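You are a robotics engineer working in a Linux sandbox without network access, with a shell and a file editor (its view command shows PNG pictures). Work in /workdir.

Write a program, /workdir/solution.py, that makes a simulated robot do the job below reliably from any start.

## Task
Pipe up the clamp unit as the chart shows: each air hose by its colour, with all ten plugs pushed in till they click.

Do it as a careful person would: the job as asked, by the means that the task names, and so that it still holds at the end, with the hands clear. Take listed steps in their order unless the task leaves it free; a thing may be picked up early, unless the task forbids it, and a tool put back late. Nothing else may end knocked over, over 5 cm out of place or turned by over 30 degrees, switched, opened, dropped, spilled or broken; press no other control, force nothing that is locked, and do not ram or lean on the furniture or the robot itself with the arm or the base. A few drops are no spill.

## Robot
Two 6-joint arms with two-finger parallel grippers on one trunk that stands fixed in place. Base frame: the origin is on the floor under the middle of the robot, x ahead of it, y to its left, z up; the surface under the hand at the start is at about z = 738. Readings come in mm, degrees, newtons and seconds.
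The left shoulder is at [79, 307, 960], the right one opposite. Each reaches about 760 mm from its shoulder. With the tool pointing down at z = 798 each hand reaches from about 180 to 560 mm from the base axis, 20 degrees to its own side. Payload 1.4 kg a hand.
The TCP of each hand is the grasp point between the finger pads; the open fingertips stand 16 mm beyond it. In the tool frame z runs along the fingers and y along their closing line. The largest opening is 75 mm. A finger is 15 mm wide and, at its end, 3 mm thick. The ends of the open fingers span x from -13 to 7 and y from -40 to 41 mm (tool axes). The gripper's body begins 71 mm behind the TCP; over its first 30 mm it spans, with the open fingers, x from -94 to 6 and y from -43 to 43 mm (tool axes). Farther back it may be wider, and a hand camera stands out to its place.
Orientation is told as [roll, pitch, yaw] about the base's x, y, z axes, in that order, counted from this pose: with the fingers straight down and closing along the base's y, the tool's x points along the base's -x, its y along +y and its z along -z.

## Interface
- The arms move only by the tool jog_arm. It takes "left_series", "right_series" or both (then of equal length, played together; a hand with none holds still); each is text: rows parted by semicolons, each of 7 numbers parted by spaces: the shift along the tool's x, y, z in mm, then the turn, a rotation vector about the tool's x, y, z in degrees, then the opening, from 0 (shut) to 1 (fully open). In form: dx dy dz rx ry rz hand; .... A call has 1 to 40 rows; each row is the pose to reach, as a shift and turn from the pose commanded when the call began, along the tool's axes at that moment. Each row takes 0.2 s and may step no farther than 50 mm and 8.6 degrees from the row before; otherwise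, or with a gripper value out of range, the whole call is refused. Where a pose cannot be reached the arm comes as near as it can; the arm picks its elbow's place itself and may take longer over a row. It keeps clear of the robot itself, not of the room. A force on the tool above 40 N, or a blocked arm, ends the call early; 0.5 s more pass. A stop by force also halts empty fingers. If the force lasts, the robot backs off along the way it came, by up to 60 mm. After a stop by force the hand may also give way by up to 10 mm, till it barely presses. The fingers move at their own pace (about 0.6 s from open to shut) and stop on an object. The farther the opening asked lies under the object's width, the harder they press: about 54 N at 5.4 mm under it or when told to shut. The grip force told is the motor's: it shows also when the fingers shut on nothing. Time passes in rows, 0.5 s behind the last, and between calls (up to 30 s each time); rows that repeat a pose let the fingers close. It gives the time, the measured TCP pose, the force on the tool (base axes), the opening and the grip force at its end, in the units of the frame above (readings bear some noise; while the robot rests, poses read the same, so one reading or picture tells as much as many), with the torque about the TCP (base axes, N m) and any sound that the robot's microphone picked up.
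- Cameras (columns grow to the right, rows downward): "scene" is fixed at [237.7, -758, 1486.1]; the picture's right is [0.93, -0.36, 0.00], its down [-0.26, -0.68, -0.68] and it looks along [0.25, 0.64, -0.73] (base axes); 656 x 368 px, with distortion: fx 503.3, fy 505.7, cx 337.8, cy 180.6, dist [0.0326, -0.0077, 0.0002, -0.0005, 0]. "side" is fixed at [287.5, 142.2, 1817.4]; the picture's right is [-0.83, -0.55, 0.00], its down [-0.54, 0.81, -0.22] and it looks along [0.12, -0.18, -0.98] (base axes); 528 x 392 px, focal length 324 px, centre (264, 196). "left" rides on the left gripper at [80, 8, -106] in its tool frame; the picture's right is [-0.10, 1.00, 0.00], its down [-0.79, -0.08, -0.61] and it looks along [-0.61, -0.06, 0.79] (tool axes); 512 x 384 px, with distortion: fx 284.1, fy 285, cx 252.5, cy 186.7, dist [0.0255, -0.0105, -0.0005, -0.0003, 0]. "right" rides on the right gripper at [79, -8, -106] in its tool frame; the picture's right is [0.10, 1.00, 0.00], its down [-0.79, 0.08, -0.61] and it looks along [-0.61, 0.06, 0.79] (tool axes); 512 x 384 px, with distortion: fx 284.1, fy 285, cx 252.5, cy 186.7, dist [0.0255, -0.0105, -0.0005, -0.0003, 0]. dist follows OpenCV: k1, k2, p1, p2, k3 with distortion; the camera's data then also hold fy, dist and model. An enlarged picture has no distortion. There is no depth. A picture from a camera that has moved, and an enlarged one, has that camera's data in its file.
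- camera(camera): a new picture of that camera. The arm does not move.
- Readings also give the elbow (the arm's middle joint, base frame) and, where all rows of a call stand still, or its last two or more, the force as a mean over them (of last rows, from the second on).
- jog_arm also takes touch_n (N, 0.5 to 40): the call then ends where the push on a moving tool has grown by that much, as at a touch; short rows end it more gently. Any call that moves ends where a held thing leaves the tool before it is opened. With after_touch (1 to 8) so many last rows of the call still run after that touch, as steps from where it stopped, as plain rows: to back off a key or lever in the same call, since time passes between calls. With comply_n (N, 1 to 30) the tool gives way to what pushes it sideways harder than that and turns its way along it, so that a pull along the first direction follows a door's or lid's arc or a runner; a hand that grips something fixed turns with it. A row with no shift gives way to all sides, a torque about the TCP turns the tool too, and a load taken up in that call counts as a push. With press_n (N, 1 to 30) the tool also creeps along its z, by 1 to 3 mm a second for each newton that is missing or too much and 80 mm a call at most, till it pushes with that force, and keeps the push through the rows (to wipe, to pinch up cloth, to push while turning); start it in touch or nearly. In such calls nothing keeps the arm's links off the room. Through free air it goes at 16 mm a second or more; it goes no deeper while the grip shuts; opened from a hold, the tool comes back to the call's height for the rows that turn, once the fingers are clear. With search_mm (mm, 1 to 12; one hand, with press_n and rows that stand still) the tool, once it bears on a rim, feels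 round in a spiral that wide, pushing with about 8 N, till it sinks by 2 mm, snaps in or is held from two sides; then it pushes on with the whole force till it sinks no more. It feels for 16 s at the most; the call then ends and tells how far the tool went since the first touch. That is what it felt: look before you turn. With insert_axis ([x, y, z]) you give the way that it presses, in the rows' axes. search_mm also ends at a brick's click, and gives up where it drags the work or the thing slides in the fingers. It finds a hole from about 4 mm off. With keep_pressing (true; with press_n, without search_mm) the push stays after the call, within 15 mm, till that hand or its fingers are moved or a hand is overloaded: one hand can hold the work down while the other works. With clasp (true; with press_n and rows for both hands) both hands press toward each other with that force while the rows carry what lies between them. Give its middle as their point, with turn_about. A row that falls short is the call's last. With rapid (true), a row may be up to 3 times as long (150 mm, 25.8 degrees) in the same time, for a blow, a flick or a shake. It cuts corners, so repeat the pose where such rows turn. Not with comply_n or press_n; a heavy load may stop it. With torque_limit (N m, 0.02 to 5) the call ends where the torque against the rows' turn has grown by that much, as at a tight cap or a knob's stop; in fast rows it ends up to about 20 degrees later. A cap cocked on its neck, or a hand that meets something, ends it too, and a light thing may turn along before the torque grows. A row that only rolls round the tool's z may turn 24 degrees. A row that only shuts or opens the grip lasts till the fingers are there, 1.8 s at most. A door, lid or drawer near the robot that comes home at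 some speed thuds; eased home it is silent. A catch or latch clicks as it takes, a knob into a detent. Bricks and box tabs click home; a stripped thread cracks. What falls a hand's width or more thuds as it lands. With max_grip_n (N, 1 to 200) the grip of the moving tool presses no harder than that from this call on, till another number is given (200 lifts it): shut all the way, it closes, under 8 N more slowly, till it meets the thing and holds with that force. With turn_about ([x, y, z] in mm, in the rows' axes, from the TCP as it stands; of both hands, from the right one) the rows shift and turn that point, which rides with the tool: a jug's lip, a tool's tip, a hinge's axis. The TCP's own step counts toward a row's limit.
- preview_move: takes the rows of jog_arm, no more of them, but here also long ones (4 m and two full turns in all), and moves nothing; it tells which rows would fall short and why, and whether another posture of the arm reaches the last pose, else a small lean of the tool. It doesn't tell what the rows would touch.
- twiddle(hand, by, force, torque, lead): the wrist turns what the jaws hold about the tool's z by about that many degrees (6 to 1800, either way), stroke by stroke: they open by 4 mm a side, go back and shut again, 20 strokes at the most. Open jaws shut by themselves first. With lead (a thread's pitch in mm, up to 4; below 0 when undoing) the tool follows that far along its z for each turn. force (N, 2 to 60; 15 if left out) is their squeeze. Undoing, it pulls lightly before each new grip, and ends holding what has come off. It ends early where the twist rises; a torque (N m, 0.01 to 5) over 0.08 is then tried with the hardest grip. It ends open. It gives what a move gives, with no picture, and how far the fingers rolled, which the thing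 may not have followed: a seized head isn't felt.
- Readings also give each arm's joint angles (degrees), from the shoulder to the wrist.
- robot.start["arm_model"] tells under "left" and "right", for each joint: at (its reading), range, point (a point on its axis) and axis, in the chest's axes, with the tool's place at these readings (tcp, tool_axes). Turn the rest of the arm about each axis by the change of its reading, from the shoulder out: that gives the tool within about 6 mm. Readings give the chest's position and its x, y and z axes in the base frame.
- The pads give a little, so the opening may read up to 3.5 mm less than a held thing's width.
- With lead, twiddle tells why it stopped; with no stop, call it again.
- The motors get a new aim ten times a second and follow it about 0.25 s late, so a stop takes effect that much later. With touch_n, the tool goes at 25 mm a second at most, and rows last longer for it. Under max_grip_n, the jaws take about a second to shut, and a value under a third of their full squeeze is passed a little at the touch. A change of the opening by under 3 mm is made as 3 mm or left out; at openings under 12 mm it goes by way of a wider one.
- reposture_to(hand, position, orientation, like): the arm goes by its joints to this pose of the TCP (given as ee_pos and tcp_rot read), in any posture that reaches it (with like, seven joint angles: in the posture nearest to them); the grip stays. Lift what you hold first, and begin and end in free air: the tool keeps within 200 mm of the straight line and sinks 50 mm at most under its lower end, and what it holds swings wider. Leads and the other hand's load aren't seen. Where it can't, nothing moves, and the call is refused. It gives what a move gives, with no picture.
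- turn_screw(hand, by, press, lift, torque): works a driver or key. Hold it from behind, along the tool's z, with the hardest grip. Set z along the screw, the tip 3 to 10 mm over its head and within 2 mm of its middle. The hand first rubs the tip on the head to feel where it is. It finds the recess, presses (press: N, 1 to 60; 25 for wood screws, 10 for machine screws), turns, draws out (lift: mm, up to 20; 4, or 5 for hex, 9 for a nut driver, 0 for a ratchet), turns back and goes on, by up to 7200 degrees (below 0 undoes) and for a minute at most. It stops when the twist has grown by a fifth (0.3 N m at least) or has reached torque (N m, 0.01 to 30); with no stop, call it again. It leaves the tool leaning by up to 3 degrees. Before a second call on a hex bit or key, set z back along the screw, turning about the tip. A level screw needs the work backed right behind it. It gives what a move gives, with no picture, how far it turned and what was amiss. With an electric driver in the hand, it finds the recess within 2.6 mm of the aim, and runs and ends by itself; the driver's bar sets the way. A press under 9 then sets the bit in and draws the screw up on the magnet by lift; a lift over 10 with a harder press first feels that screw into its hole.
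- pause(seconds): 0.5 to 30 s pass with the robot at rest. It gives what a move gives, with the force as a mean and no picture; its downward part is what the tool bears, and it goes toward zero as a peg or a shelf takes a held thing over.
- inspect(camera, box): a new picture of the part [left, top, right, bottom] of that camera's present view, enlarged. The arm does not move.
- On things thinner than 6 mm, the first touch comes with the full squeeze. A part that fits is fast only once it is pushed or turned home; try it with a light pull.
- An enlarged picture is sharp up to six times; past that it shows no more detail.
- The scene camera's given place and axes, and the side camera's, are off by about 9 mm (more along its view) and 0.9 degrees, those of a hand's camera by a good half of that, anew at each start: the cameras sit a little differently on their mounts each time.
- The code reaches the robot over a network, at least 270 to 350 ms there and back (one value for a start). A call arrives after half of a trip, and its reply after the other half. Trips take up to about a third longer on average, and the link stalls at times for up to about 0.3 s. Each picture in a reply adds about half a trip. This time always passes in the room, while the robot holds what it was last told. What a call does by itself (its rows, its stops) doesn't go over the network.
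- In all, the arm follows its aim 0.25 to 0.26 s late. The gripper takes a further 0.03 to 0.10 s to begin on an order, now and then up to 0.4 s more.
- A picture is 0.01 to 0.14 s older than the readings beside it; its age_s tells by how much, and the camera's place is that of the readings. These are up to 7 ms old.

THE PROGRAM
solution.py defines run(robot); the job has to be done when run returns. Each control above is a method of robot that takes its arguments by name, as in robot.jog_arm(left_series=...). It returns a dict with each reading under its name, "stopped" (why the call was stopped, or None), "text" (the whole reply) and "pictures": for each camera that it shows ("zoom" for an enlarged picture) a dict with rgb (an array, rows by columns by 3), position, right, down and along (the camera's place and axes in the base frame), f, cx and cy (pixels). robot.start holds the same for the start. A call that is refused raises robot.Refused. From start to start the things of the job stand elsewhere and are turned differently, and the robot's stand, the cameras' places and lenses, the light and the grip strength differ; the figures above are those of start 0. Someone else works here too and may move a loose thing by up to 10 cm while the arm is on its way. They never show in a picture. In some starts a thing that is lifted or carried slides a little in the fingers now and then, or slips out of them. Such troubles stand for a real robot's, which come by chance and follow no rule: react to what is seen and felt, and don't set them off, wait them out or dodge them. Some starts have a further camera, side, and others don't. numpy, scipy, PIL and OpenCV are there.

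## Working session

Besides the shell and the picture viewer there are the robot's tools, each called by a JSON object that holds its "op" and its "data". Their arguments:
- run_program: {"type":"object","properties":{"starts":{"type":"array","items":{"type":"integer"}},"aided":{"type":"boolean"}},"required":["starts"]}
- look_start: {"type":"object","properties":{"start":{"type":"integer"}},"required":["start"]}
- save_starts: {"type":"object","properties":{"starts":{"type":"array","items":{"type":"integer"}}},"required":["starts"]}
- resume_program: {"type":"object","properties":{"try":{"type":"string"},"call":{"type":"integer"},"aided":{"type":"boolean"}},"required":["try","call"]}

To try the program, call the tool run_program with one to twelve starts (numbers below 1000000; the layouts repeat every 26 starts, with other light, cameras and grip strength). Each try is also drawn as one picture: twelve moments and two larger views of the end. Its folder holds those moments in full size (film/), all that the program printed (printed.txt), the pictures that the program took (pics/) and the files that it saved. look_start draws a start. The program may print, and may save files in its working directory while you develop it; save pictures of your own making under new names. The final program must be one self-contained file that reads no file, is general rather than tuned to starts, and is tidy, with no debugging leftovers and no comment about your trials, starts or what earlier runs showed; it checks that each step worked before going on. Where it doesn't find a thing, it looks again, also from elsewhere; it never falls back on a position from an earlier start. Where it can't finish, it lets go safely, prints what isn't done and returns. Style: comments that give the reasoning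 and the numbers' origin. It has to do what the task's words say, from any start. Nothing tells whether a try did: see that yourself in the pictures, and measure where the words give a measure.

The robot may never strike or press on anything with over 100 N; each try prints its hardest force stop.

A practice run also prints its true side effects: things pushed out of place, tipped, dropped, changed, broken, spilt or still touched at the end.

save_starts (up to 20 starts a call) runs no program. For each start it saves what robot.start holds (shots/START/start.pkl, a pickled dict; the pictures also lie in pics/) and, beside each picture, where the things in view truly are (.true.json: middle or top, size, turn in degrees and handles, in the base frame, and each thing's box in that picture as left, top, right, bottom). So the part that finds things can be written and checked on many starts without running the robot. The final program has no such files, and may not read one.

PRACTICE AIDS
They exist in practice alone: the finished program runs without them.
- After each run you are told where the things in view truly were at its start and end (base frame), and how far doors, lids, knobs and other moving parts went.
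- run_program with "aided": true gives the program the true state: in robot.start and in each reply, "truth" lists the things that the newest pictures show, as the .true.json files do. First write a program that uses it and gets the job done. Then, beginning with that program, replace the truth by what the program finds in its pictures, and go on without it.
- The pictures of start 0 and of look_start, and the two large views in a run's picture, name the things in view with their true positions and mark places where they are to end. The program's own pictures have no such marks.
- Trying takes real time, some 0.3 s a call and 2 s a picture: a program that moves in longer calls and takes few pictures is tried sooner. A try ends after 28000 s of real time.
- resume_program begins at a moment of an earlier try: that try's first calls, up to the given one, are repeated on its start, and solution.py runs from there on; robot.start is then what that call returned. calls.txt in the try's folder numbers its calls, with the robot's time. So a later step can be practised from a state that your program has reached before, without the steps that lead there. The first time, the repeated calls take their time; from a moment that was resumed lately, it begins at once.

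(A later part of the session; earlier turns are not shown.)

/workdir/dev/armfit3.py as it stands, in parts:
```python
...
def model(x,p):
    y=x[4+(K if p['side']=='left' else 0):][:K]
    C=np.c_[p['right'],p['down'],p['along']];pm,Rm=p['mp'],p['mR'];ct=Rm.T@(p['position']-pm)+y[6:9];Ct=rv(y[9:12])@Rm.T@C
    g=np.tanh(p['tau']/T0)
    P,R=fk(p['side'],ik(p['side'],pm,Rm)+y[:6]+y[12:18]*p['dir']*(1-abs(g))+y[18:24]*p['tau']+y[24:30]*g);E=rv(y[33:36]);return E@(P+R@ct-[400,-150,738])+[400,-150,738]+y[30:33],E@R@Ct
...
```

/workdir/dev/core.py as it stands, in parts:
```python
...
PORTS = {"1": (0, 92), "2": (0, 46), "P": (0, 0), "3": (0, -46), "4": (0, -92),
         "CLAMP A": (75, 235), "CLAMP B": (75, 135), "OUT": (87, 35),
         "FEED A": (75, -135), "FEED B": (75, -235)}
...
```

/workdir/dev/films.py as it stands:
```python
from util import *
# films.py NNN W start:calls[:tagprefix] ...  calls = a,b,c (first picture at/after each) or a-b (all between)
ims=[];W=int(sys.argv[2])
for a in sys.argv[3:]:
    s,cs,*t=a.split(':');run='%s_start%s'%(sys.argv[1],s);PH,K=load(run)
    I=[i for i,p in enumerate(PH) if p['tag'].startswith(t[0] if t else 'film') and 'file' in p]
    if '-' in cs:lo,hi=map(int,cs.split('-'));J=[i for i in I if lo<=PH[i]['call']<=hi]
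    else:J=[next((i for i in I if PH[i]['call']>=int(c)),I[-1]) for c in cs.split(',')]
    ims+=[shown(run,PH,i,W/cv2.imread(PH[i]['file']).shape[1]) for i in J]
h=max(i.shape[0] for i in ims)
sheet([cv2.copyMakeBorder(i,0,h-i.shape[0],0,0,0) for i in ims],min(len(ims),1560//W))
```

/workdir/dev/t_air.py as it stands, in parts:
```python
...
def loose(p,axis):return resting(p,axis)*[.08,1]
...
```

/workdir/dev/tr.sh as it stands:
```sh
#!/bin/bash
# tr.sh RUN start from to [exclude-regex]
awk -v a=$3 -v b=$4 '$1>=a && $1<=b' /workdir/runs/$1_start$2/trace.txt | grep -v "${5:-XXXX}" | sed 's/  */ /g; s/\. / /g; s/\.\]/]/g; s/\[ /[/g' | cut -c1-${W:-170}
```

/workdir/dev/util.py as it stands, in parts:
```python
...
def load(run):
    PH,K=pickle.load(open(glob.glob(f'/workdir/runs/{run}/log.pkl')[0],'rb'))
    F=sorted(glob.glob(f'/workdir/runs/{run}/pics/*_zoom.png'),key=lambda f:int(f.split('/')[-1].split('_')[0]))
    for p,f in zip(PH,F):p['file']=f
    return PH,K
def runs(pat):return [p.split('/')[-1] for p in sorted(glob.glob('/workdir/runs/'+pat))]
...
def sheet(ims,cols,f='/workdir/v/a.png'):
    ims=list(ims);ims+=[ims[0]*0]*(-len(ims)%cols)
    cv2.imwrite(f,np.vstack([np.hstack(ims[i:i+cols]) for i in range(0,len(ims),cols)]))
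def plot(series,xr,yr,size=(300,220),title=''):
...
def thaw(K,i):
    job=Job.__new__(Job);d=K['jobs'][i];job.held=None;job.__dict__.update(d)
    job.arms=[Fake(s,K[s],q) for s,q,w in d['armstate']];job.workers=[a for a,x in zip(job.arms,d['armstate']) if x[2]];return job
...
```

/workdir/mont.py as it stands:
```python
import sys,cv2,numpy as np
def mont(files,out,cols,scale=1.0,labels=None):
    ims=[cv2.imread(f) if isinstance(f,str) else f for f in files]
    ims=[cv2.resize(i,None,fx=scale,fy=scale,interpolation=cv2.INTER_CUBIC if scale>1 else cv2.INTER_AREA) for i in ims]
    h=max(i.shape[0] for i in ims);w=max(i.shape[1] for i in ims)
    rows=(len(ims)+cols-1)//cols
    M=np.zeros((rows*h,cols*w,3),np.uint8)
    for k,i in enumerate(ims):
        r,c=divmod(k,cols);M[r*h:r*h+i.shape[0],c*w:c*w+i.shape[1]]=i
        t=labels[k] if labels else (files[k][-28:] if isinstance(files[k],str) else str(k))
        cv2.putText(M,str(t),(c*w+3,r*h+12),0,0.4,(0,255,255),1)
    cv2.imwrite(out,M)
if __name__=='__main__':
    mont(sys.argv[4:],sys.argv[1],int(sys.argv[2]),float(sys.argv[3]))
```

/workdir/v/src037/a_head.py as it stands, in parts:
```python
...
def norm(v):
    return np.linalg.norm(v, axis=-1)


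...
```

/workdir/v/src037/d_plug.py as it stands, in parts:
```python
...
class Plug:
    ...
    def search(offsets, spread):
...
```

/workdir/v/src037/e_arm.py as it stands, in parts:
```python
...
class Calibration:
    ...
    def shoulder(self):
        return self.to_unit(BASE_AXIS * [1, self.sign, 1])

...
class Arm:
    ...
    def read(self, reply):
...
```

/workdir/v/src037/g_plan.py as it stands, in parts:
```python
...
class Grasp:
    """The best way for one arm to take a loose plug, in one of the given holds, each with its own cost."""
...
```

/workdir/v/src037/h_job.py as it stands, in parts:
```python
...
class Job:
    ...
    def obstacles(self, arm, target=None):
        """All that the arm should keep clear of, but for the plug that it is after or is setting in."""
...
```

```bash
cd /workdir/dev; W=170 ./tr.sh 037 323 0 400 "creep\|press\|hold #\| port \[" | head -120
```

```text
 3 5 move go<park<prepare 1 l [25 -52 122 80 90 0] [-204 255 290] err [-3.4 -0.6 2.6]
 4 8 move go<park<prepare 1 r [25 -51 122 80 90 -0] [-202 -258 290] err [-1 -2 2.8]
 9 14 move go<search_unit<calibrate 1 r [13 19 83 79 90 -1] [5 -73 237] err [0.2 0.2 -3.8]
 11 21 move go<calibrate<prepare 1 r [-51 41 109 73 43 75] [-13 -250 133] err [-0.8 -0.2 -0.6]
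 13 24 move go<calibrate<prepare 1 r [-49 -18 159 35 44 112] [-67 -187 170] err [1.3 -1.4 2.7]
 15 29 move go<calibrate<prepare 1 r [7 16 145 -11 54 68] [-21 18 103] err [-1.1 -0.4 -1.4]
 17 33 move go<calibrate<prepare 1 r [39 -25 146 33 108 94] [-96 -1 173] err [-0.8 -1 1.4]
 19 36 move go<calibrate<prepare 1 r [58 36 74 79 118 103] [-76 164 173] err [-1.8 -0.3 -1.4]
 21 44 move go<calibrate<prepare 1 r [70 37 108 41 133 -83] [-68 123 104] err [0.1 -0.2 -0.6]
 23 48 move go<calibrate<prepare 1 r [18 -3 128 34 64 -109] [6 -11 178] err [2.4 -0.7 4.2]
 25 51 move go<calibrate<prepare 1 r [53 7 161 -30 105 -95] [-58 45 100] err [0.4 -1.4 -2.5]
 27 57 move go<park<prepare 1 r [25 -51 122 80 90 0] [-201 -122 299] err [-1.5 -0 2.5]
 29 63 move go<search_unit<calibrate 1 l [56 20 74 66 98 -113] [-16 115 291] err [-0.5 0.4 -3.2]
 31 67 move go<calibrate<prepare 1 l [59 37 104 -5 76 -104] [-13 -19 110] err [1.3 0.7 -0.7]
 33 71 move go<calibrate<prepare 1 l [56 -5 152 -14 99 -103] [-73 193 160] err [1 -2.9 5.2]
 35 78 move go<calibrate<prepare 1 l [16 57 54 78 44 8] [44 233 160] err [0.2 0.7 1.5]
 37 83 move go<calibrate<prepare 1 l [53 55 32 79 86 -16] [-18 61 198] err [-5 2.7 -2.3]
 39 87 move go<calibrate<prepare 1 l [61 21 95 44 113 48] [-85 104 179] err [1.7 -0.5 1.3]
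 41 92 move go<calibrate<prepare 3 l [53 62 39 60 80 107] [6 -57 138] err [-1.7 -1.6 4 ]
 43 96 move go<calibrate<prepare 1 l [7 47 94 51 32 112] [55 253 126] err [1.5 2.7 -3.2]
 45 101 move go<calibrate<prepare 1 l [36 42 108 -13 42 106] [-2 52 126] err [-0.9 -1.1 -1.1]
 47 106 move go<park<prepare 1 l [26 -51 122 80 91 1] [-257 385 296] err [-2.2 0.3 2.8]
 64 124 move go<search<survey 1 r [-28 6 112 44 64 65] [67 -206 228] err [-1.2 -0.2 -2.5]
 66 128 move go<search<survey 1 r [-17 48 81 55 44 101] [175 -116 140] err [-2 -1.1 -2 ]
 71 128 survey black ['p[153.9 109.9 7.8] tilt 90 az 92 s0.90', 'p[164.4 -211.9 7.7] tilt 90 az -88 s0.85']
 71 128 survey red ['p[220 -304.2 7.9] tilt 90 az -88 s0.85', 'p[210.8 19 8.9] tilt 90 az 92 s0.63']
 71 128 survey blue ['p[200.7 260.9 9.5] tilt 89 az 86 s0.85', 'p[180.1 -60.3 8.8] tilt 90 az -93 s0.82']
 71 128 survey yellow ['p[252.2 297.5 8.7] tilt 90 az 89 s0.89', 'p[197 -17.9 11 ] tilt 83 az -108 s0.82']
 71 128 survey green ['p[290.7 -144.2 7.9] tilt 90 az -79 s0.86', 'p[221.5 170.5 8.5] tilt 90 az 102 s0.85']
 72 128 choose cost 41/6 op 32 [-3 0 11.5] [14 74 37 66 84 -54] [197 -18 11] sl 90 h 4 {'red': ['yellow'], 'green': ['yellow']}
 72 128 ## shifting the yellow hose with the right arm
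 73 166 move go<approach<handle 1 r [14 71 33 73 84 -54] [197 -21 67] err [0.7 -0.4 4.6]
 74 166 look #43 p[196.1 -17.6 15.5] tilt 83 az -107 s0.83 in tool [-40.2 -1.8 -3.5]
 75 170 move approach<handle<step 1 r [14 73 34 70 84 -54] [195 -22 42] err [-1.3 -2.9 -1.2]
 77 170 look #45 p[196.3 -16.8 14.5] tilt 83 az -108 s0.82 in tool [-16.2 0.2 1.5]
 79 174 look #46 p[195.5 -16.6 14.4] tilt 82 az -108 s0.79 in tool [-5.9 -2.5 -3.3]
 81 177 look #47 p[195.8 -17.3 14.9] tilt 82 az -108 s0.73 in tool [-0.5 -0 -0.8]
 84 184 move raise_hose<handle<step 1 r [14 65 37 73 85 -55] [194 -22 101] err [0.2 -1.5 -5.5]
 85 191 move raise_hose<handle<step 2 r [18 41 38 60 79 -60] [226 50 336] err [-0.8 0.2 -1.4]
 86 191 lay p[272 -214 13.5] tilt 90 az -80 s0.76
 87 198 move go<lay_down<put_down 3 r [8 39 46 76 93 -85] [206 -107 285] err [-1.6 0.8 -0.1]
 88 205 move lay_down<put_down<handle 3 r [-6 64 57 46 87 -102] [270 -213 30] err [1.2 -0 4.8]
 91 210 move let_go<handle<step 1 r [-6 59 59 50 87 -102] [263 -214 71] err [0.2 1.1 -3.5]
 92 214 move go<park<work 1 r [25 -51 122 80 90 -0] [-201 -123 300] err [-1 -1.5 3.6]
105 214 survey yellow ['p[211.4 105.3 8.7] tilt 90 az 102 s0.86', 'p[273 -208.8 12.3] tilt 90 az -81 s0.84']
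106 214 choose cost 4/4 op 32 [-3 -0 11.5] [4 77 43 52 122 -91] [273 -209 12] sl 58 h 2 {}
106 214 ## taking the yellow hose to port 3 with the right arm
108 231 move go<approach<handle 1 r [6 71 48 55 122 -89] [260 -193 58] err [-1.3 0.1 -3.3]
109 231 look #65 p[274.4 -213.8 9.1] tilt 90 az -81 s0.88 in tool [-38.7 2.2 -16.5]
110 234 move go<approach<handle 1 r [4 71 46 58 117 -107] [268 -199 56] err [-1.7 0.4 -2.5]
111 234 look #66 p[274.7 -213.6 9.3] tilt 90 az -81 s0.87 in tool [-35 0.2 -10 ]
112 237 move approach<handle<step 1 r [3 73 46 55 117 -108] [274 -205 41] err [1.8 0.2 6.4]
114 237 look #68 p[274.5 -213.6 8.6] tilt 90 az -81 s0.86 in tool [-20.7 -4.5 -3.7]
116 241 look #69 p[273.8 -210.4 8.7] tilt 90 az -81 s0.84 in tool [-3.6 -0.3 3.3]
118 244 look #70 p[274.2 -210.8 9.5] tilt 90 az -81 s0.85 in tool [-0.7 -0.5 -0 ]
121 252 move raise_hose<set_in<handle 1 r [3 67 44 63 116 -107] [270 -201 100] err [-3.2 -1.1 -7.9]
122 257 move raise_hose<set_in<handle 2 r [13 45 41 78 108 -105] [229 -100 287] err [-1.9 -1.9 -9.9]
126 274 move go<carry<set_in 3 r [14 22 73 74 111 42] [82 -77 266] err [-1.3 -1.1 -0.8]
128 282 move go<carry<set_in 3 r [23 28 97 60 112 66] [27 -34 127] err [0.8 0.3 -0.3]
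130 288 move go<carry<set_in 1 r [45 26 122 44 152 101] [-11 -36 100] err [-0.9 0.7 -1.5]
131 288 carried 3 side 136 aim -20
133 293 move enter<set_in<handle 1 r [45 30 123 40 153 102] [-11 -37 76] err [-1.2 -0.1 -2.2]
146 316 !call 146 jog_arm {'heard': 'snap'}
153 328 move let_go<handle<step 1 r [49 29 119 52 152 110] [-26 -22 96] err [0.8 -1.3 1.9]
154 332 move go<park<work 1 r [26 -51 122 80 91 1] [-201 -123 301] err [-1.5 -1.4 4 ]
173 332 survey yellow ['p[212.6 -111.9 17.8] tilt 151 az 59 s0.54']
174 332 ## beginning the yellow hose afresh
194 332 survey yellow ['p[0 -46 50.3] tilt 0 az -180 s1.00', 'p[213.3 -111.9 17.7] tilt 149 az 53 s0.53']
195 332 choose cost 10/10 op 32 [-3 0 11.5] [40 21 140 2 141 65] [0 -46 50] sl 54 h 3 {}
195 332 ## taking the yellow hose to port 3 with the right arm
197 378 move go<approach<handle 1 r [43 13 138 17 142 71] [-26 -32 91] err [-0.6 -0.7 -1.5]
198 378 look #126 p[-0.1 -45.9 49.5] tilt 2 az 150 s0.72 in tool [-19.7 -1.1 -34.1]
199 382 move approach<handle<step 1 r [41 21 132 21 141 77] [-15 -35 71] err [-0.9 -0.5 0 ]
201 382 look #128 p[-0.1 -47.1 49.5] tilt 3 az 149 s0.68 in tool [-9 0.7 -13.6]
203 388 look #129 p[0.3 -47.2 49.5] tilt 2 az 147 s0.64 in tool [0.4 -0.8 -0.3]
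206 396 ## !call 206 jog_arm {'heard': 'pop'}
206 396 move lift<pull_out<raise_hose 1 r [39 15 129 30 140 76] [-11 -42 106] err [-2.3 -1.4 -1.5]
207 399 move raise_hose<set_in<handle 1 r [38 5 120 49 140 76] [-12 -45 186] err [-1.6 -2.3 0.6]
208 404 move raise_hose<set_in<handle 2 r [35 -6 84 77 140 57] [-8 -65 401] err [-4.1 0.1 0.5]
211 414 move go<carry<set_in 3 r [10 26 69 70 94 45] [107 -41 261] err [-1.9 -0.2 -1.3]
213 424 move go<carry<set_in 3 r [20 34 90 65 107 70] [35 -31 117] err [0 0.7 -1.5]
215 430 move go<carry<set_in 1 r [39 27 113 56 140 105] [-7 -36 102] err [-0.7 1.3 -0.2]
216 430 carried 3 side 124 aim -20
218 434 move enter<set_in<handle 1 r [39 30 114 52 140 106] [-7 -37 79] err [-0.6 0.4 -0.3]
229 453 !call 229 jog_arm {'heard': 'snap'}
236 464 move let_go<handle<step 1 r [44 31 110 61 139 113] [-21 -14 92] err [0.8 -0.7 0.6]
237 469 move go<park<work 1 r [26 -51 122 80 90 0] [-201 -122 300] err [-1.6 -0.3 3.6]
238 469 seat yellow False [([-0.0, 0.1, 0.8], np.float64(0.39)), ([-0.0, 0.1, 0.8], np.float64(0.39)), ([-0.0, 0.1, 0.8], np.float64(0.39))]
248 469 survey yellow ['p[229.7 -142.4 15.6] tilt 61 az -12 s0.78']
249 469 choose cost 147/133 op 38 [-2.5 -4 13.1] [-20 84 38 55 30 13] [230 -142 16] sl -72 h 4 {}
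249 469 ## shifting the yellow hose with the right arm
251 486 move go<approach<handle 1 r [-24 81 38 64 31 6] [206 -183 46] err [-3 -1.7 -2.3]
252 486 look #155 p[231 -142.7 14.4] tilt 61 az -12 s0.78 in tool [-39.2 1 -20.6]
252 486 ## the yellow plug cannot be taken as it lies
255 492 move let_go<handle<step 1 r [-28 82 31 78 32 -2] [191 -218 75] err [-0 0.1 4.4]
256 497 move go<park<work 1 r [25 -51 121 81 91 0] [-202 -124 301] err [-2.2 -2.2 4 ]
266 497 survey yellow ['p[229.8 -142.4 15.5] tilt 61 az -12 s0.77']
267 497 choose cost 218/203 op 38 [-2.4 -4 13.3] [-20 84 37 56 30 13] [230 -142 16] sl -72 h 4 {}
267 497 ## shifting the yellow hose with the right arm
269 512 move go<approach<handle 1 r [-24 82 36 65 31 6] [208 -185 49] err [-0.7 -3.4 0.5]
270 512 look #168 p[231 -142.8 14.3] tilt 61 az -12 s0.79 in tool [-42.1 -2 -19.6]
270 512 ## the yellow plug cannot be taken as it lies
273 518 move let_go<handle<step 1 r [-28 83 26 80 32 -3] [195 -221 78] err [1.7 -0.3 4.9]
274 523 move go<park<work 1 r [25 -51 122 79 90 -0] [-196 -120 302] err [3.8 1.2 4.9]
284 523 survey yellow ['p[229.8 -142.5 15.4] tilt 61 az -12 s0.78']
285 523 ## beginning the yellow hose afresh
296 523 survey yellow ['p[0 -46 50.3] tilt 0 az -180 s1.00', 'p[229.8 -142.5 15.4] tilt 61 az -12 s0.78']
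297 523 choose cost 10/10 op 32 [-3 0 11.5] [40 21 140 2 141 65] [0 -46 50] sl 54 h 3 {}
297 523 ## taking the yellow hose to port 3 with the right arm
299 546 move go<approach<handle 1 r [43 13 138 17 142 71] [-27 -34 91] err [-1.6 -2.1 -1.8]
300 546 look #193 p[-0.8 -46.5 48.8] tilt 6 az 150 s0.66 in tool [-21.9 -2 -33.2]
301 550 move approach<handle<step 1 r [38 17 137 13 136 67] [-15 -36 72] err [-0.1 0.7 0.8]
303 550 look #195 p[0.8 -48 49 ] tilt 5 az 147 s0.72 in tool [-10.3 1.8 -14.2]
305 555 look #196 p[0.2 -47.4 49 ] tilt 5 az 151 s0.65 in tool [0.2 -2.2 1.2]
308 563 ## !call 308 jog_arm {'heard': 'pop'}
308 563 move lift<pull_out<raise_hose 1 r [36 11 133 23 134 66] [-11 -42 104] err [-1.6 -0.5 -1.7]
309 566 move raise_hose<set_in<handle 1 r [36 1 123 43 134 66] [-11 -44 185] err [-0.7 -1.6 0.8]
310 571 move raise_hose<set_in<handle 2 r [32 -3 80 79 133 57] [-1 -60 397] err [-3.1 -1.4 1.5]
314 587 move go<carry<set_in 3 r [9 28 66 73 91 45] [106 -40 262] err [-2.1 0.1 0.9]
316 595 move go<carry<set_in 3 r [18 35 88 67 104 69] [35 -31 117] err [0.6 0.2 -0.2]
```

```bash
cd /workdir/dev; grep "survey yellow\|carried\|##\|choose" ../runs/037_start323/trace.txt | sed 's/  */ /g' | cut -c1-150 | sed -n 20,110p; python3 films.py 037 520 323:72,173,249,366,440,501,620,682,757
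```

```text
267 497 choose cost 218/203 op 38 [-2.4 -4. 13.3] [-20. 84. 37. 56. 30. 13.] [ 230. -142. 16.] sl -72 h 4 {}
267 497 ## shifting the yellow hose with the right arm
270 512 ## the yellow plug cannot be taken as it lies
284 523 survey yellow ['p[ 229.8 -142.5 15.4] tilt 61 az -12 s0.78']
285 523 ## beginning the yellow hose afresh
296 523 survey yellow ['p[ 0. -46. 50.3] tilt 0 az -180 s1.00', 'p[ 229.8 -142.5 15.4] tilt 61 az -12 s0.78']
297 523 choose cost 10/10 op 32 [-3. 0. 11.5] [ 40. 21. 140. 2. 141. 65.] [ 0. -46. 50.] sl 54 h 3 {}
297 523 ## taking the yellow hose to port 3 with the right arm
308 563 ## !call 308 jog_arm {'heard': 'pop'}
319 600 carried 3 side 124 aim -20
353 645 survey yellow ['p[ 203.8 -138.8 13.3] tilt 56 az 7 s0.75']
354 645 ## beginning the yellow hose afresh
365 645 survey yellow ['p[ 0. -46. 50.3] tilt 0 az -180 s1.00', 'p[ 203.8 -138.8 13.3] tilt 56 az 7 s0.75']
366 645 choose cost 10/10 op 32 [-3. 0. 11.5] [ 40. 21. 140. 2. 141. 65.] [ 0. -46. 50.] sl 54 h 3 {}
366 645 ## taking the yellow hose to port 3 with the right arm
377 684 ## !call 377 jog_arm {'heard': 'pop'}
387 719 carried 3 side 128 aim -25
419 757 survey yellow ['p[ 184.3 -195.3 15.1] tilt 62 az -15 s0.76']
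420 757 choose cost 254/243 op 32 [-3. -0.8 11.5] [-25. 75. 51. 60. 42. 14.] [ 184. -195. 15.] sl -72 h 4 {}
420 757 ## shifting the yellow hose with the right arm
440 808 ## the fingers do not get round the yellow plug
454 819 survey yellow ['p[ 186.6 -197.9 15. ] tilt 62 az -17 s0.79']
455 819 choose cost 104/92 op 38 [-3. -0.7 11.5] [-21. 77. 40. 70. 54. -0.] [ 187. -198. 15.] sl -72 h 4 {}
455 819 ## shifting the yellow hose with the right arm
488 878 survey yellow ['p[ 181.9 -200.4 15.6] tilt 61 az -18 s0.77']
489 878 ## beginning the yellow hose afresh
500 878 survey yellow ['p[ 0. -46. 50.3] tilt 0 az -180 s1.00', 'p[ 181.9 -200.4 15.7] tilt 61 az -18 s0.79']
501 878 choose cost 10/10 op 32 [-3. 0. 11.5] [ 40. 21. 140. 2. 141. 65.] [ 0. -46. 50.] sl 54 h 3 {}
501 878 ## taking the yellow hose to port 3 with the right arm
514 923 ## !call 514 jog_arm {'heard': 'pop'}
524 956 carried 3 side 128 aim -20
556 992 survey yellow ['p[ 155.3 -228.1 16. ] tilt 60 az -28 s0.75']
557 992 choose cost 21/11 op 32 [-3. -0. 11.5] [-20. 71. 46. 72. 73. 17.] [ 155. -228. 16.] sl -72 h 4 {}
557 992 ## shifting the yellow hose with the right arm
576 1052 ## !call 576 jog_arm {'heard': 'thud'}
628 1137 survey yellow []
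629 1137 ## beginning the yellow hose afresh
681 1233 survey yellow ['p[ 0. -46. 50.3] tilt 0 az -180 s1.00']
682 1233 choose cost 10/10 op 32 [-3. 0. 11.5] [ 40. 21. 140. 2. 141. 65.] [ 0. -46. 50.] sl 54 h 3 {}
682 1233 ## taking the yellow hose to port 3 with the right arm
692 1262 ## !call 692 jog_arm {'heard': 'pop'}
702 1296 carried 3 side 124 aim -20
744 1347 survey yellow ['p[ 111.4 -242.9 18.7] tilt 54 az -31 s0.65']
745 1347 ## beginning the yellow hose afresh
756 1347 survey yellow ['p[ 0. -46. 50.3] tilt 0 az -180 s1.00', 'p[ 111.4 -242.9 18.7] tilt 54 az -31 s0.66']
757 1347 choose cost 10/10 op 32 [-3. 0. 11.5] [ 40. 21. 140. 2. 141. 65.] [ 0. -46. 50.] sl 54 h 3 {}
757 1347 ## taking the yellow hose to port 3 with the right arm
768 1395 ## !call 768 jog_arm {'heard': 'pop'}
778 1429 carried 3 side 128 aim -20
810 1469 survey yellow ['p[ 131.4 -172.2 16.6] tilt 59 az 11 s0.86']
811 1469 choose cost 22/11 op 32 [-3. 0. 11.5] [ 8. 67. 60. 66. 121. -10.] [ 131. -172. 17.] sl -72 h 4 {}
811 1469 ## shifting the yellow hose with the right arm
842 1535 survey yellow ['p[ 138.8 -149.4 15.7] tilt 59 az 13 s0.80']
843 1535 choose cost 23/12 op 32 [-3. 0. 11.5] [ 12. 71. 54. 70. 123. -10.] [ 139. -149. 16.] sl -72 h 4 {}
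843 1535 ## shifting the yellow hose with the right arm
877 1602 survey yellow ['p[ 124.9 -156. 16.3] tilt 59 az 6 s0.79']
878 1602 choose cost 22/12 op 32 [-3. -0. 11.5] [ 8. 70. 54. 73. 115. -3.] [ 125. -156. 16.] sl -72 h 4 {}
878 1602 ## shifting the yellow hose with the right arm
907 1667 survey yellow ['p[ 127.7 -167.3 18.2] tilt 56 az -2 s0.69']
908 1667 ## beginning the yellow hose afresh
919 1667 survey yellow ['p[ 0. -46. 50.3] tilt 0 az -180 s1.00', 'p[ 127.6 -167.2 18.4] tilt 56 az -2 s0.71']
920 1667 choose cost 10/10 op 32 [-3. 0. 11.5] [ 40. 21. 140. 2. 141. 65.] [ 0. -46. 50.] sl 54 h 3 {}
920 1667 ## taking the yellow hose to port 3 with the right arm
931 1709 ## !call 931 jog_arm {'heard': 'pop'}
941 1742 carried 3 side 128 aim -20
975 1778 survey yellow ['p[ 129.2 -143.8 20.2] tilt 47 az 5 s0.68']
976 1778 choose cost 56/34 op 23 [-3. -0. 11.5] [ 52. 83. 36. -1. 52. -72.] [ 129. -144. 20.] sl 75 h 35 {}
976 1778 ## shifting the yellow hose with the left arm
981 1807 ## the yellow plug cannot be taken as it lies
995 1821 survey yellow ['p[ 113.3 -151.3 14.3] tilt 67 az 10 s0.82']
996 1821 choose cost 20/9 op 32 [-3. -0. 11.5] [-8. 60. 69. 62. 75. -9.] [ 113. -151. 14.] sl -72 h 4 {}
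996 1821 ## shifting the yellow hose with the right arm
1017 1881 ## not done: black into OUT, black into P, red into CLAMP B, red into 2, blue into CLAMP A, blue into 1, yellow into FEED A, green into FEED
```

View /workdir/dev/v/a.png

```text
The path /workdir/dev/v/a.png does not exist. Please provide a valid path.
```

```bash
cd /workdir/dev; cat util.py; ls -la ../v/*.png
```

```text
from core import *
import pickle,sys,json,glob,time
sys.path.insert(0,'/workdir')
from mont import mont
np.set_printoptions(precision=1,suppress=True,linewidth=200)
def asview(c):
    K=np.array([[c['f'],0,c['cx']-.5],[0,c.get('fy',c['f']),c['cy']-.5],[0,0,1]]);K2=K.copy();K2[1,1]=c['f']
    rgb=cv2.undistort(c['rgb'],K,np.array(c['dist'],float),None,K2) if 'dist' in c else c['rgb']
    return View(rgb,c['f'],K[:2,2],np.array(c['position'],float),np.c_[c['right'],c['down'],c['along']])
def bgr(v):return v.rgb[:,:,::-1].copy()
def line(im,v,a,b,col=(0,255,255),s=1):
    P=np.linspace(a,b,20);P=P[((P-v.p)@v.R[:,2])>30]
    if len(P)>1:cv2.polylines(im,[np.round(((v.project(P)+.5)*s-.5)*8).astype(np.int32)],False,col,1,cv2.LINE_AA,3)
def box(im,v,lo,hi,col=(0,255,255),s=1):
    C=np.array(list(itertools.product(*zip(lo,hi))),float)
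    for a,b in itertools.combinations(C,2):
        if (a!=b).sum()==1:line(im,v,a,b,col,s)
def load(run):
    PH,K=pickle.load(open(glob.glob(f'/workdir/runs/{run}/log.pkl')[0],'rb'))
    F=sorted(glob.glob(f'/workdir/runs/{run}/pics/*_zoom.png'),key=lambda f:int(f.split('/')[-1].split('_')[0]))
    for p,f in zip(PH,F):p['file']=f
    return PH,K
def runs(pat):return [p.split('/')[-1] for p in sorted(glob.glob('/workdir/runs/'+pat))]
def reposed(ph,keep):return ph['view'].moved(*keep[ph['side']].camera(ph['q']))
def draw(im,v,p,R,edges=None,col=(255,0,255),s=1):
    P=np.transpose((edges or plug_edges)((v.p-p)@R),(1,0,2))[0]
    for u in v.project(p+P@R.T):cv2.circle(im,tuple(np.round(((u+.5)*s-.5)*8).astype(int).tolist()),8,col,-1,cv2.LINE_AA,3)
def crop(im,v,p,half=32,out=200):
    u=v.project(p);h=half*v.f/norm(p-v.p);k=out/2/h
    return cv2.warpAffine(im,np.array([[k,0,out/2-k*u[0]],[0,k,out/2-k*u[1]]]),(out,out),flags=cv2.INTER_LINEAR)
def label(im,t):
    for i,l in enumerate(t.split('\n')):
        cv2.putText(im,l,(2,11+12*i),0,.38,(0,0,0),2,cv2.LINE_AA);cv2.putText(im,l,(2,11+12*i),0,.38,(255,255,255),1,cv2.LINE_AA)
    return im
def sheet(ims,cols,f='/workdir/v/a.png'):
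    ims=list(ims);ims+=[ims[0]*0]*(-len(ims)%cols)
    cv2.imwrite(f,np.vstack([np.hstack(ims[i:i+cols]) for i in range(0,len(ims),cols)]))
def plot(series,xr,yr,size=(300,220),title=''):
    im=np.full((size[1],size[0],3),255,np.uint8)
    T=lambda x,y:np.round(np.c_[(np.asarray(x)-xr[0])/(xr[1]-xr[0])*size[0],(yr[1]-np.asarray(y))/(yr[1]-yr[0])*size[1]]).astype(np.int32)
    for r,ax in((xr,0),(yr,1)):
        st=10**np.floor(np.log10((r[1]-r[0])/2))
        for g in np.arange(np.ceil(r[0]/st),r[1]/st)*st:cv2.polylines(im,[T(*([[g,g],yr] if ax==0 else [xr,[g,g]]))],False,(120,)*3 if abs(g)<1e-9 else (220,)*3)
    for x,y,c,l in series:
        if l:cv2.polylines(im,[T(x,y)],False,c,1,cv2.LINE_AA)
        else:[cv2.circle(im,tuple(u.tolist()),2,c,-1) for u in T(x,y)]
    cv2.rectangle(im,(0,0),size,(0,0,0));cv2.putText(im,title,(3,12),0,.4,(0,0,0));return im
class Fake:
    leads=LEADS;lead=Arm.lead
    def __init__(s,side,model,q=PARKINGS[0]):s.side=side;s.sign=1 if side=='right' else -1;s.model=model;s.q=q;s.opening=s.width=32
def thaw(K,i):
    job=Job.__new__(Job);d=K['jobs'][i];job.held=None;job.__dict__.update(d)
    job.arms=[Fake(s,K[s],q) for s,q,w in d['armstate']];job.workers=[a for a,x in zip(job.arms,d['armstate']) if x[2]];return job
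def pic(run,ph):
    v=ph['view'];v.tints={};v.rgb=cv2.imread(ph['file'])[:,:,::-1].copy();return v
def shown(run,PH,i,s=1,fits=True):
    ph=PH[i];v=pic(run,ph);im=cv2.resize(bgr(v),None,fx=s,fy=s,interpolation=cv2.INTER_AREA if s<1 else cv2.INTER_CUBIC);t='%s #%d c%d %s'%(run[9:],i,ph['call'],ph['tag'][:22])
    for kind,vp,vR,p,R,sc,c in ph['fits']:
        if fits:draw(im,v.moved(vp,vR),p,R,port_edges if kind=='port' else None,s=s)
        t+='\n%s %.2f'%(c or kind,sc)
    return label(im,t)
import os
if os.path.exists('/workdir/v/a.png'):os.remove('/workdir/v/a.png')
import copy
_K=None
def fakejob(x,y,z,yaw):
    global _K
    if _K is None:_K=load('019_start0')[1]
    job=Job.__new__(Job);job.arms=[Fake(s,copy.copy(_K[s])) for s in('left','right')];job.workers=job.arms
    for a in job.arms:a.model.use(np.r_[np.array([x,y,z-(x-350)*.0175])-a.model.MIDDLE,0,0,yaw,np.zeros(12)])
    job.loose={c:[] for c in CHART};job.seated=set();job.curves={};job.setbacks=[];return job
-rw-r--r-- 1 agent agent 2453066 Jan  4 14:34 ../v/a.png
-rw-r--r-- 1 agent agent 1456611 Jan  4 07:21 ../v/b.png
-rw-r--r-- 1 agent agent 3028664 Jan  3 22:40 ../v/c.png
```

View /workdir/v/a.png

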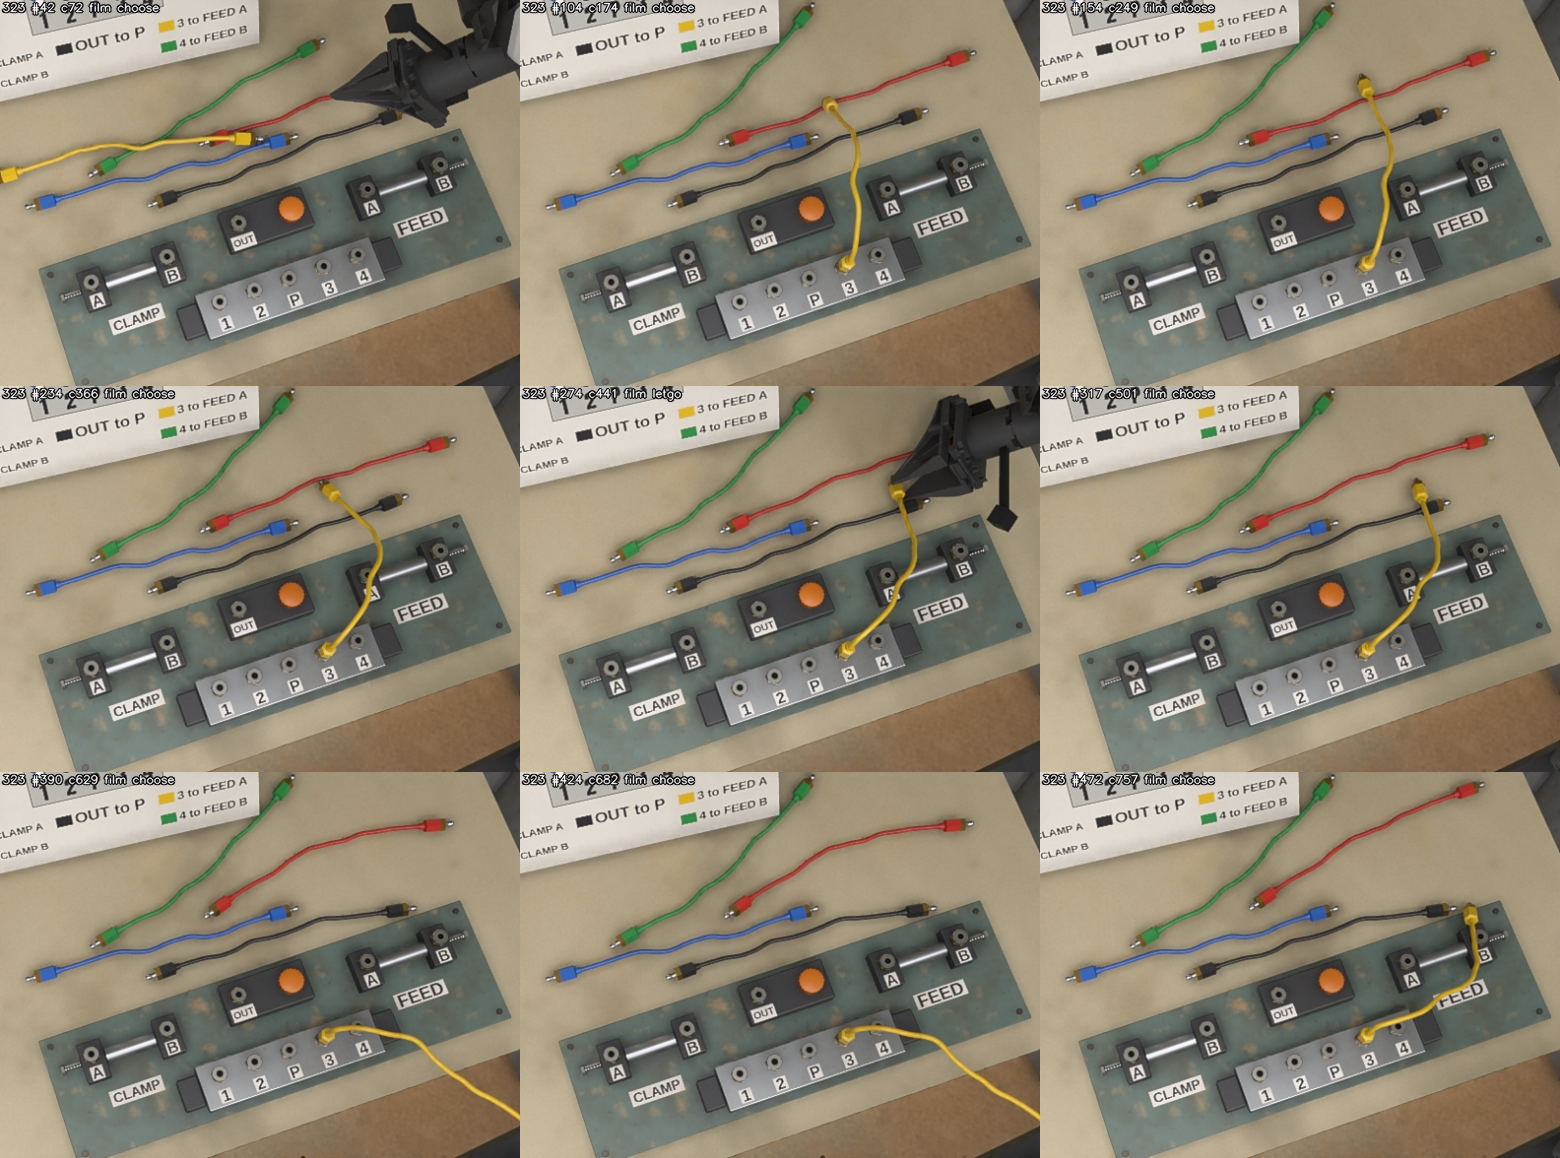

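```bash
cd /workdir/dev; cat t_blue.py; cat sim.py; cat s2.sh; cat > t_323.py <<'E'
from util import *
PH,K=load('037_start323')
for i,d in enumerate(K['jobs']):
    if d['n'] not in(249,354,811,878):continue
    job=thaw(K,i);job.setbacks=[]
    print(d['n'],[a.model.shoulder() for a in job.arms],job.arms[0].model.x[:6])
    plug=job.loose['yellow'][0]
    least,H=job.holds('yellow','FEED A');print('least',least)
    for arm,holds in H.items():
        if d['n']==249:
            for h,c in holds:print(arm.side,' '.join('%d:%.0f'%(4*k,x) for k,x in enumerate(c) if x<400 and k%2==0))
        ob=job.obstacles(arm,plug)
        g=Grasp(ob,plug,holds,'FEED A');print(arm.side,'cost',g.cost)
        g=Grasp(ob,plug,[(h,0) for h,c in holds]);print(arm.side,' free cost',g.cost,getattr(g,'side',None),getattr(g,'q',None))
E
python3 t_323.py
```

```text
from sim import *
def mins(c):
    I=[i for i in range(90) if c[i]<900 and c[i]<=c[i-1] and c[i]<=c[(i+1)%90]];ok=az(SIDES[c<c.min()+100])%360 if I else [0]
    return ' '.join('%.0f:%.0f'%(az(SIDES[i]),c[i]) for i in sorted(I,key=lambda i:c[i])[:3])+' (%.0f..%.0f)'%(min(ok),max(ok))
for k in map(int,sys.argv[2].split(',')):
    j=make(k);j.loose={c:[] for c in CHART};c=sys.argv[1];print(k,[a.model.shoulder()[:2].round() for a in j.arms])
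    for port in CHART[c][::-1]:
        least,H=j.holds(c,port);print('  ',port,' | '.join(a.side[0]+' '+mins(np.min([x[1] for x in H[a]],0)+least) for a in j.arms))
        if port==CHART[c][1]:j.seated.add(port)
    for a in j.arms:
        ob=j.obstacles(a,seated_plug(c,port)).without_own();P,X,cr=lanes(ob);print('    ',a.side[0],np.minimum(ease_of_taking(ob,H[a],port,P,X,cr),999)[::2].astype(int),end='');ob.anchor=None;print(np.minimum(ease_of_taking(ob,H[a],port,P,X,cr),999)[::2].astype(int))
# planning-level dry run: sim.py start[,start..] [seed]
from util import *
import core,collections
B=pickle.load(open('boards.pkl','rb'));az=lambda v:np.degrees(np.arctan2(v[...,1],v[...,0]))
class A(Fake):
    def pose(s):return s.model.tool(s.q)
    def resync(s):pass
    def move(s,w,pace=1):
        j=s.job
        if j.held and j.anchor(j.held.colour):
            q=np.vstack([np.linspace(a,b,25) for a,b in zip([s.q,*w],w)]);p,R=s.model.tool(q);P=p+R@j.held.p;X=R@j.held.axis;an=seated_plug(j.held.colour,j.anchor(j.held.colour))
            H=az(apply(turn(unit(np.cross(X,UP))*angle_between(X,UP)[:,None]),-R[:,:,2]));j.phi+=list(H-az(an.p-P));j.d+=list(norm(an.at(HOSE_END+30)-P-(HOSE_END+30)*X))
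        s.q=np.array(w[-1]);s.width=17 if j.held else s.opening;return True
    def grip(s,o,*a,**k):s.opening=s.width=o
    sweeps=Arm.sweeps
class J(Job):
    def prepare(s):pass
    def check_seats(s):pass
    def look_closely(s,*a):pass
    def check_hold(s,*a):pass
    def push(s,*a):pass
    def survey(s,w):
        for c in CHART:
            for p in s.loose[c]:p.score=1
            if len(s.loose[c])==1 and not s.anchor(c) and not s.standing(c):
                p=s.loose[c][0];s.loose[c]=lying(c,p.p,p.p+SPAN*unit(p.axis*[1,1,0]))
            elif s.anchor(c) and s.loose[c] and not hasattr(s.loose[c][0],'ok'):
                f=port_top(s.anchor(c))*[1,1,0];w=heading(az(s.loose[c][0].p-f)+s.rng.normal()*s.spread);t=np.radians(45+s.rng.normal()*5)
                s.loose[c]=[Plug(c,f+(180+np.degrees(t))*w+21*UP,frame_round(np.cos(t)*UP-np.sin(t)*w,UP),1)];s.loose[c][0].ok=1;s.out.append('@%.0f'%az(w))
            s.bend(c)
        s.burdens={c:[] for c in CHART}
    def take(s,g):g.arm.q=g.q;s.held=g.hold;g.arm.width=17;g.arm.opening=0
    def enter(s,arm,port,side):arm.move([arm.model.joints(*tool_for(s.held,seated_plug(s.held.colour,port).p,UP,side))]);s.out.append('s%.0f'%az(side))
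    def fetch(s,r):
        Job.fetch(s,r);p=r.arm.model.tool(r.q)[0];d=(p[-2]-p[1])*[.8,.8,0];s.loose[r.colour]=lying(r.colour,*[x.p+d for x in s.loose[r.colour]])
    def step(s,o):
        s.phi=[];s.d=[];s.spread=15 if isinstance(o,Grasp) else 4
        s.out.append('| %s%s:%s %.0f'%(o.colour[:3],'>'+o.port[0]+o.port[1:][-1:] if isinstance(o,Grasp) else ' '+type(o).__name__,o.arm.side[0] if hasattr(o,'arm') else '',o.cost))
        try:Job.step(s,o)
        finally:
            if s.phi:
                ph=np.unwrap(s.phi,period=360);ph-=ph[0]//360*360
                if abs(ph-180).max()>110 or max(s.d)>212:s.out.append('!phi%.0f/d%.0f'%(abs(ph-180).max(),max(s.d)))
def lying(c,a,b):
    a,b=np.r_[a[:2],FLAT_RADIUS],np.r_[b[:2],FLAT_RADIUS];u=unit(b-a);m=(a+b)/2
    return [Plug(c,m-k*u*SPAN/2,frame_round(k*u,UP),1) for k in(1,-1)]
def make(k,seed=0):
    b,H=B[k];f=fakejob(*b);j=J.__new__(J);j.__dict__.update(f.__dict__);j.arms=j.workers=[A(a.side,a.model) for a in f.arms]
    for a in j.arms:a.job=j
    j.rng=np.random.default_rng(k+1000*seed);j.fixed=[];j.sounds=set();j.held=None;j.tries=collections.Counter();j.out=[];j.phi=[];j.d=[]
    j.loose={c:lying(c,*[np.minimum(p,[315,999,999]) for p in H[c]]) for c in CHART};return j
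if __name__=='__main__':
  for k in map(int,sys.argv[1].split(',')):
    j=make(k,int(sys.argv[2]) if sys.argv[2:] else 0);t=time.time()
    core.print=lambda m:None if str(m).split()[0] in('taking','shifting','drawing','beginning') else j.out.append('<%s>'%str(m)[:26])
    cr=' '.join('%.0f'%j.crowding(c,frozenset()) for c in CHART);t1=time.time()
    j.work();print(k,'n=%d'%len(j.seated),'[%s] %.0f+%.0fs'%(cr,t1-t,time.time()-t1),' '.join(j.out)[:900],flush=True)
#!/bin/bash
export OMP_NUM_THREADS=1 OPENBLAS_NUM_THREADS=1; python3 sim.py $1 $3 > ../v/s1.txt 2>&1 & python3 sim.py $2 $3 > ../v/s2.txt 2>&1; wait; cat ../v/s1.txt ../v/s2.txt
249 [array([-349.6,  420.5,  223.2]), array([-292.4, -180.6,  225.1])] [   7.6 -157.    -4.7   -0.2    0.    -6.3]
least 1.0
left 
left 112:96 120:155 128:210 136:208 144:117
left 104:59 112:87 136:215 144:118 152:57
left 152:62 160:59
left cost inf
left  free cost inf None None
right 96:39 104:19 112:51 120:94 128:161 136:117 144:81 152:83 216:124 224:73 232:40 240:22 248:6 256:2 264:2 272:6
right 104:14 112:49 120:102 128:176 136:120 144:85 152:157 224:46 232:4 240:0 248:0 256:0 264:0 272:26
right 104:12 128:175 136:115 144:72 152:55 216:286 224:19 232:0 240:0 248:0 256:1 264:0
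right 144:52 152:23 208:38 216:20 224:2 232:2 240:2 248:6 264:83
right cost 179.83859007597744
right  free cost 177.83859007597744 [-0.1 -1.   0.2] [ -12.6   51.3  116.3  -33.9   46.5 -108.9]
354 [array([-349.6,  420.5,  223.2]), array([-292.4, -180.6,  225.1])] [   7.6 -157.    -4.7   -0.2    0.    -6.3]
least 1.0
left cost inf
left  free cost inf None None
right cost inf
right  free cost inf None None
811 [array([-349.6,  420.5,  223.2]), array([-292.4, -180.6,  225.1])] [   7.6 -157.    -4.7   -0.2    0.    -6.3]
least 1.0
left cost inf
left  free cost inf None None
right cost inf
right  free cost inf None None
878 [array([-349.6,  420.5,  223.2]), array([-292.4, -180.6,  225.1])] [   7.6 -157.    -4.7   -0.2    0.    -6.3]
least 1.0
left cost inf
left  free cost inf None None
right cost inf
right  free cost inf None None
```

```bash
cd /workdir/dev; cat > t_land2.py <<'E'
from util import *
import re
rows=[]
for run in runs('03[0-7]_*'):
    L=open('/workdir/runs/%s/trace.txt'%run).read().split('\n');pend=None;col=None;out=[]
    for l in L:
        m=re.search(r'taking the (\w+) hose',l)
        if m:col=m[1]
        m=re.search(r'carried (\w+) side (\S+) aim (\S+)',l)
        if m and m[1] in '12P34':pend=(col,m[1],float(m[2]),float(m[3]))
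        m=re.search(r"survey (\w+) \['p\[([^\]]*)\] tilt (\S+) az (\S+) s([\d.]+)'\]$",l)
        if m and pend and m[1]==pend[0]:
            p=np.array(m[2].split(),float);d=p[:2]-PORTS[pend[1]];rad=np.degrees(np.arctan2(d[1],d[0]))
            rows.append((norm(d),float(m[3]),(float(m[4])-rad+180)%360-180,rad-pend[3],p[2],float(m[5])));out.append('%.0f/%.0f/%+.0f'%rows[-1][:3]);pend=None
    if run[:3] in('035','037'):print(run,' '.join(out))
R=np.array(rows);print(len(R));print(np.percentile(R,[5,25,50,75,95],axis=0))
sheet([plot([(R[:,0],R[:,1],(255,0,0),0)],(120,300),(0,100),(400,300),'tilt vs r'),plot([(R[:,0],R[:,2],(255,0,0),0)],(120,300),(-90,90),(400,300),'off vs r'),plot([(R[:,1],R[:,4],(255,0,0),0)],(0,100),(0,50),(400,300),'z vs tilt')],3)
E
python3 t_land2.py
```

```text
035_start102 238/48/-5 234/47/+5 228/43/+3 219/39/-14
035_start12 236/47/-1 214/44/+17 224/42/+3 223/81/-0 233/50/-9
035_start2 216/41/-20 230/77/+26 217/48/+13 225/48/-20 235/47/-7
035_start200 231/47/+6 233/47/+6 220/38/-15
035_start201 225/42/+6 37/51/-177 236/47/+3 230/43/-2 213/37/-14
035_start204 223/45/+8 219/115/+68 207/38/+24 220/42/+4 227/43/+6
035_start205 204/37/+23 232/47/+12 233/51/-14 194/30/+4 230/48/+13
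035_start209 226/46/+10 228/47/-16 233/46/-8 229/50/-11 194/27/-3
035_start21 225/46/+2 229/48/-19 229/45/+6 186/21/+4 207/32/+6
035_start211 224/43/-12 224/46/+12 196/32/-7 217/49/+7 207/36/+13
035_start4 236/47/+5 234/51/+9 233/46/+4 231/50/-15 210/33/+4
035_start8 224/46/+14 230/47/-12 234/49/-16
037_start102 234/45/-1 234/45/-1 237/46/-2 237/47/-7 232/48/-3
037_start111 229/43/+8 193/32/+22 232/105/+129 240/44/+10 228/39/-1 235/46/+3
037_start112 227/49/+21 236/48/-10 201/43/+76 243/55/-2
037_start200 223/37/-12 241/50/-5 212/38/-0 235/47/+1 231/47/-9
037_start201 240/50/+6 235/47/+2 232/45/+3 239/50/-7 227/43/-14
037_start302 230/43/+8 227/42/+16 234/46/+5 228/43/-2 237/48/-0
037_start308 225/41/+12 236/50/+7 239/51/-9 225/40/-5 234/45/-1
037_start320 203/41/+12 231/61/+12 227/43/+10 226/45/-8 235/47/-3
037_start321 235/47/-7 235/47/+5 233/46/+4 235/48/+10 229/46/+8
037_start322 230/46/-12 227/45/-16 231/82/+62 241/55/-9 201/28/-2 202/33/-18 203/31/-15
037_start323 223/151/+76 249/61/+11 224/56/+31 237/62/+24 239/60/+22 226/54/+30 182/59/+55 162/47/+42
037_start8 224/48/-16 231/47/-13 0/0/-180
118
[[193.4  31.9 -16.6 -28.6  15.1   0.6]
 [222.6  43.   -8.  -10.5  18.9   0.7]
 [228.8  46.    3.    2.5  19.7   0.8]
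 [234.1  48.    9.8  12.5  21.    0.8]
 [239.4  64.2  44.   37.   23.4   0.9]]
```

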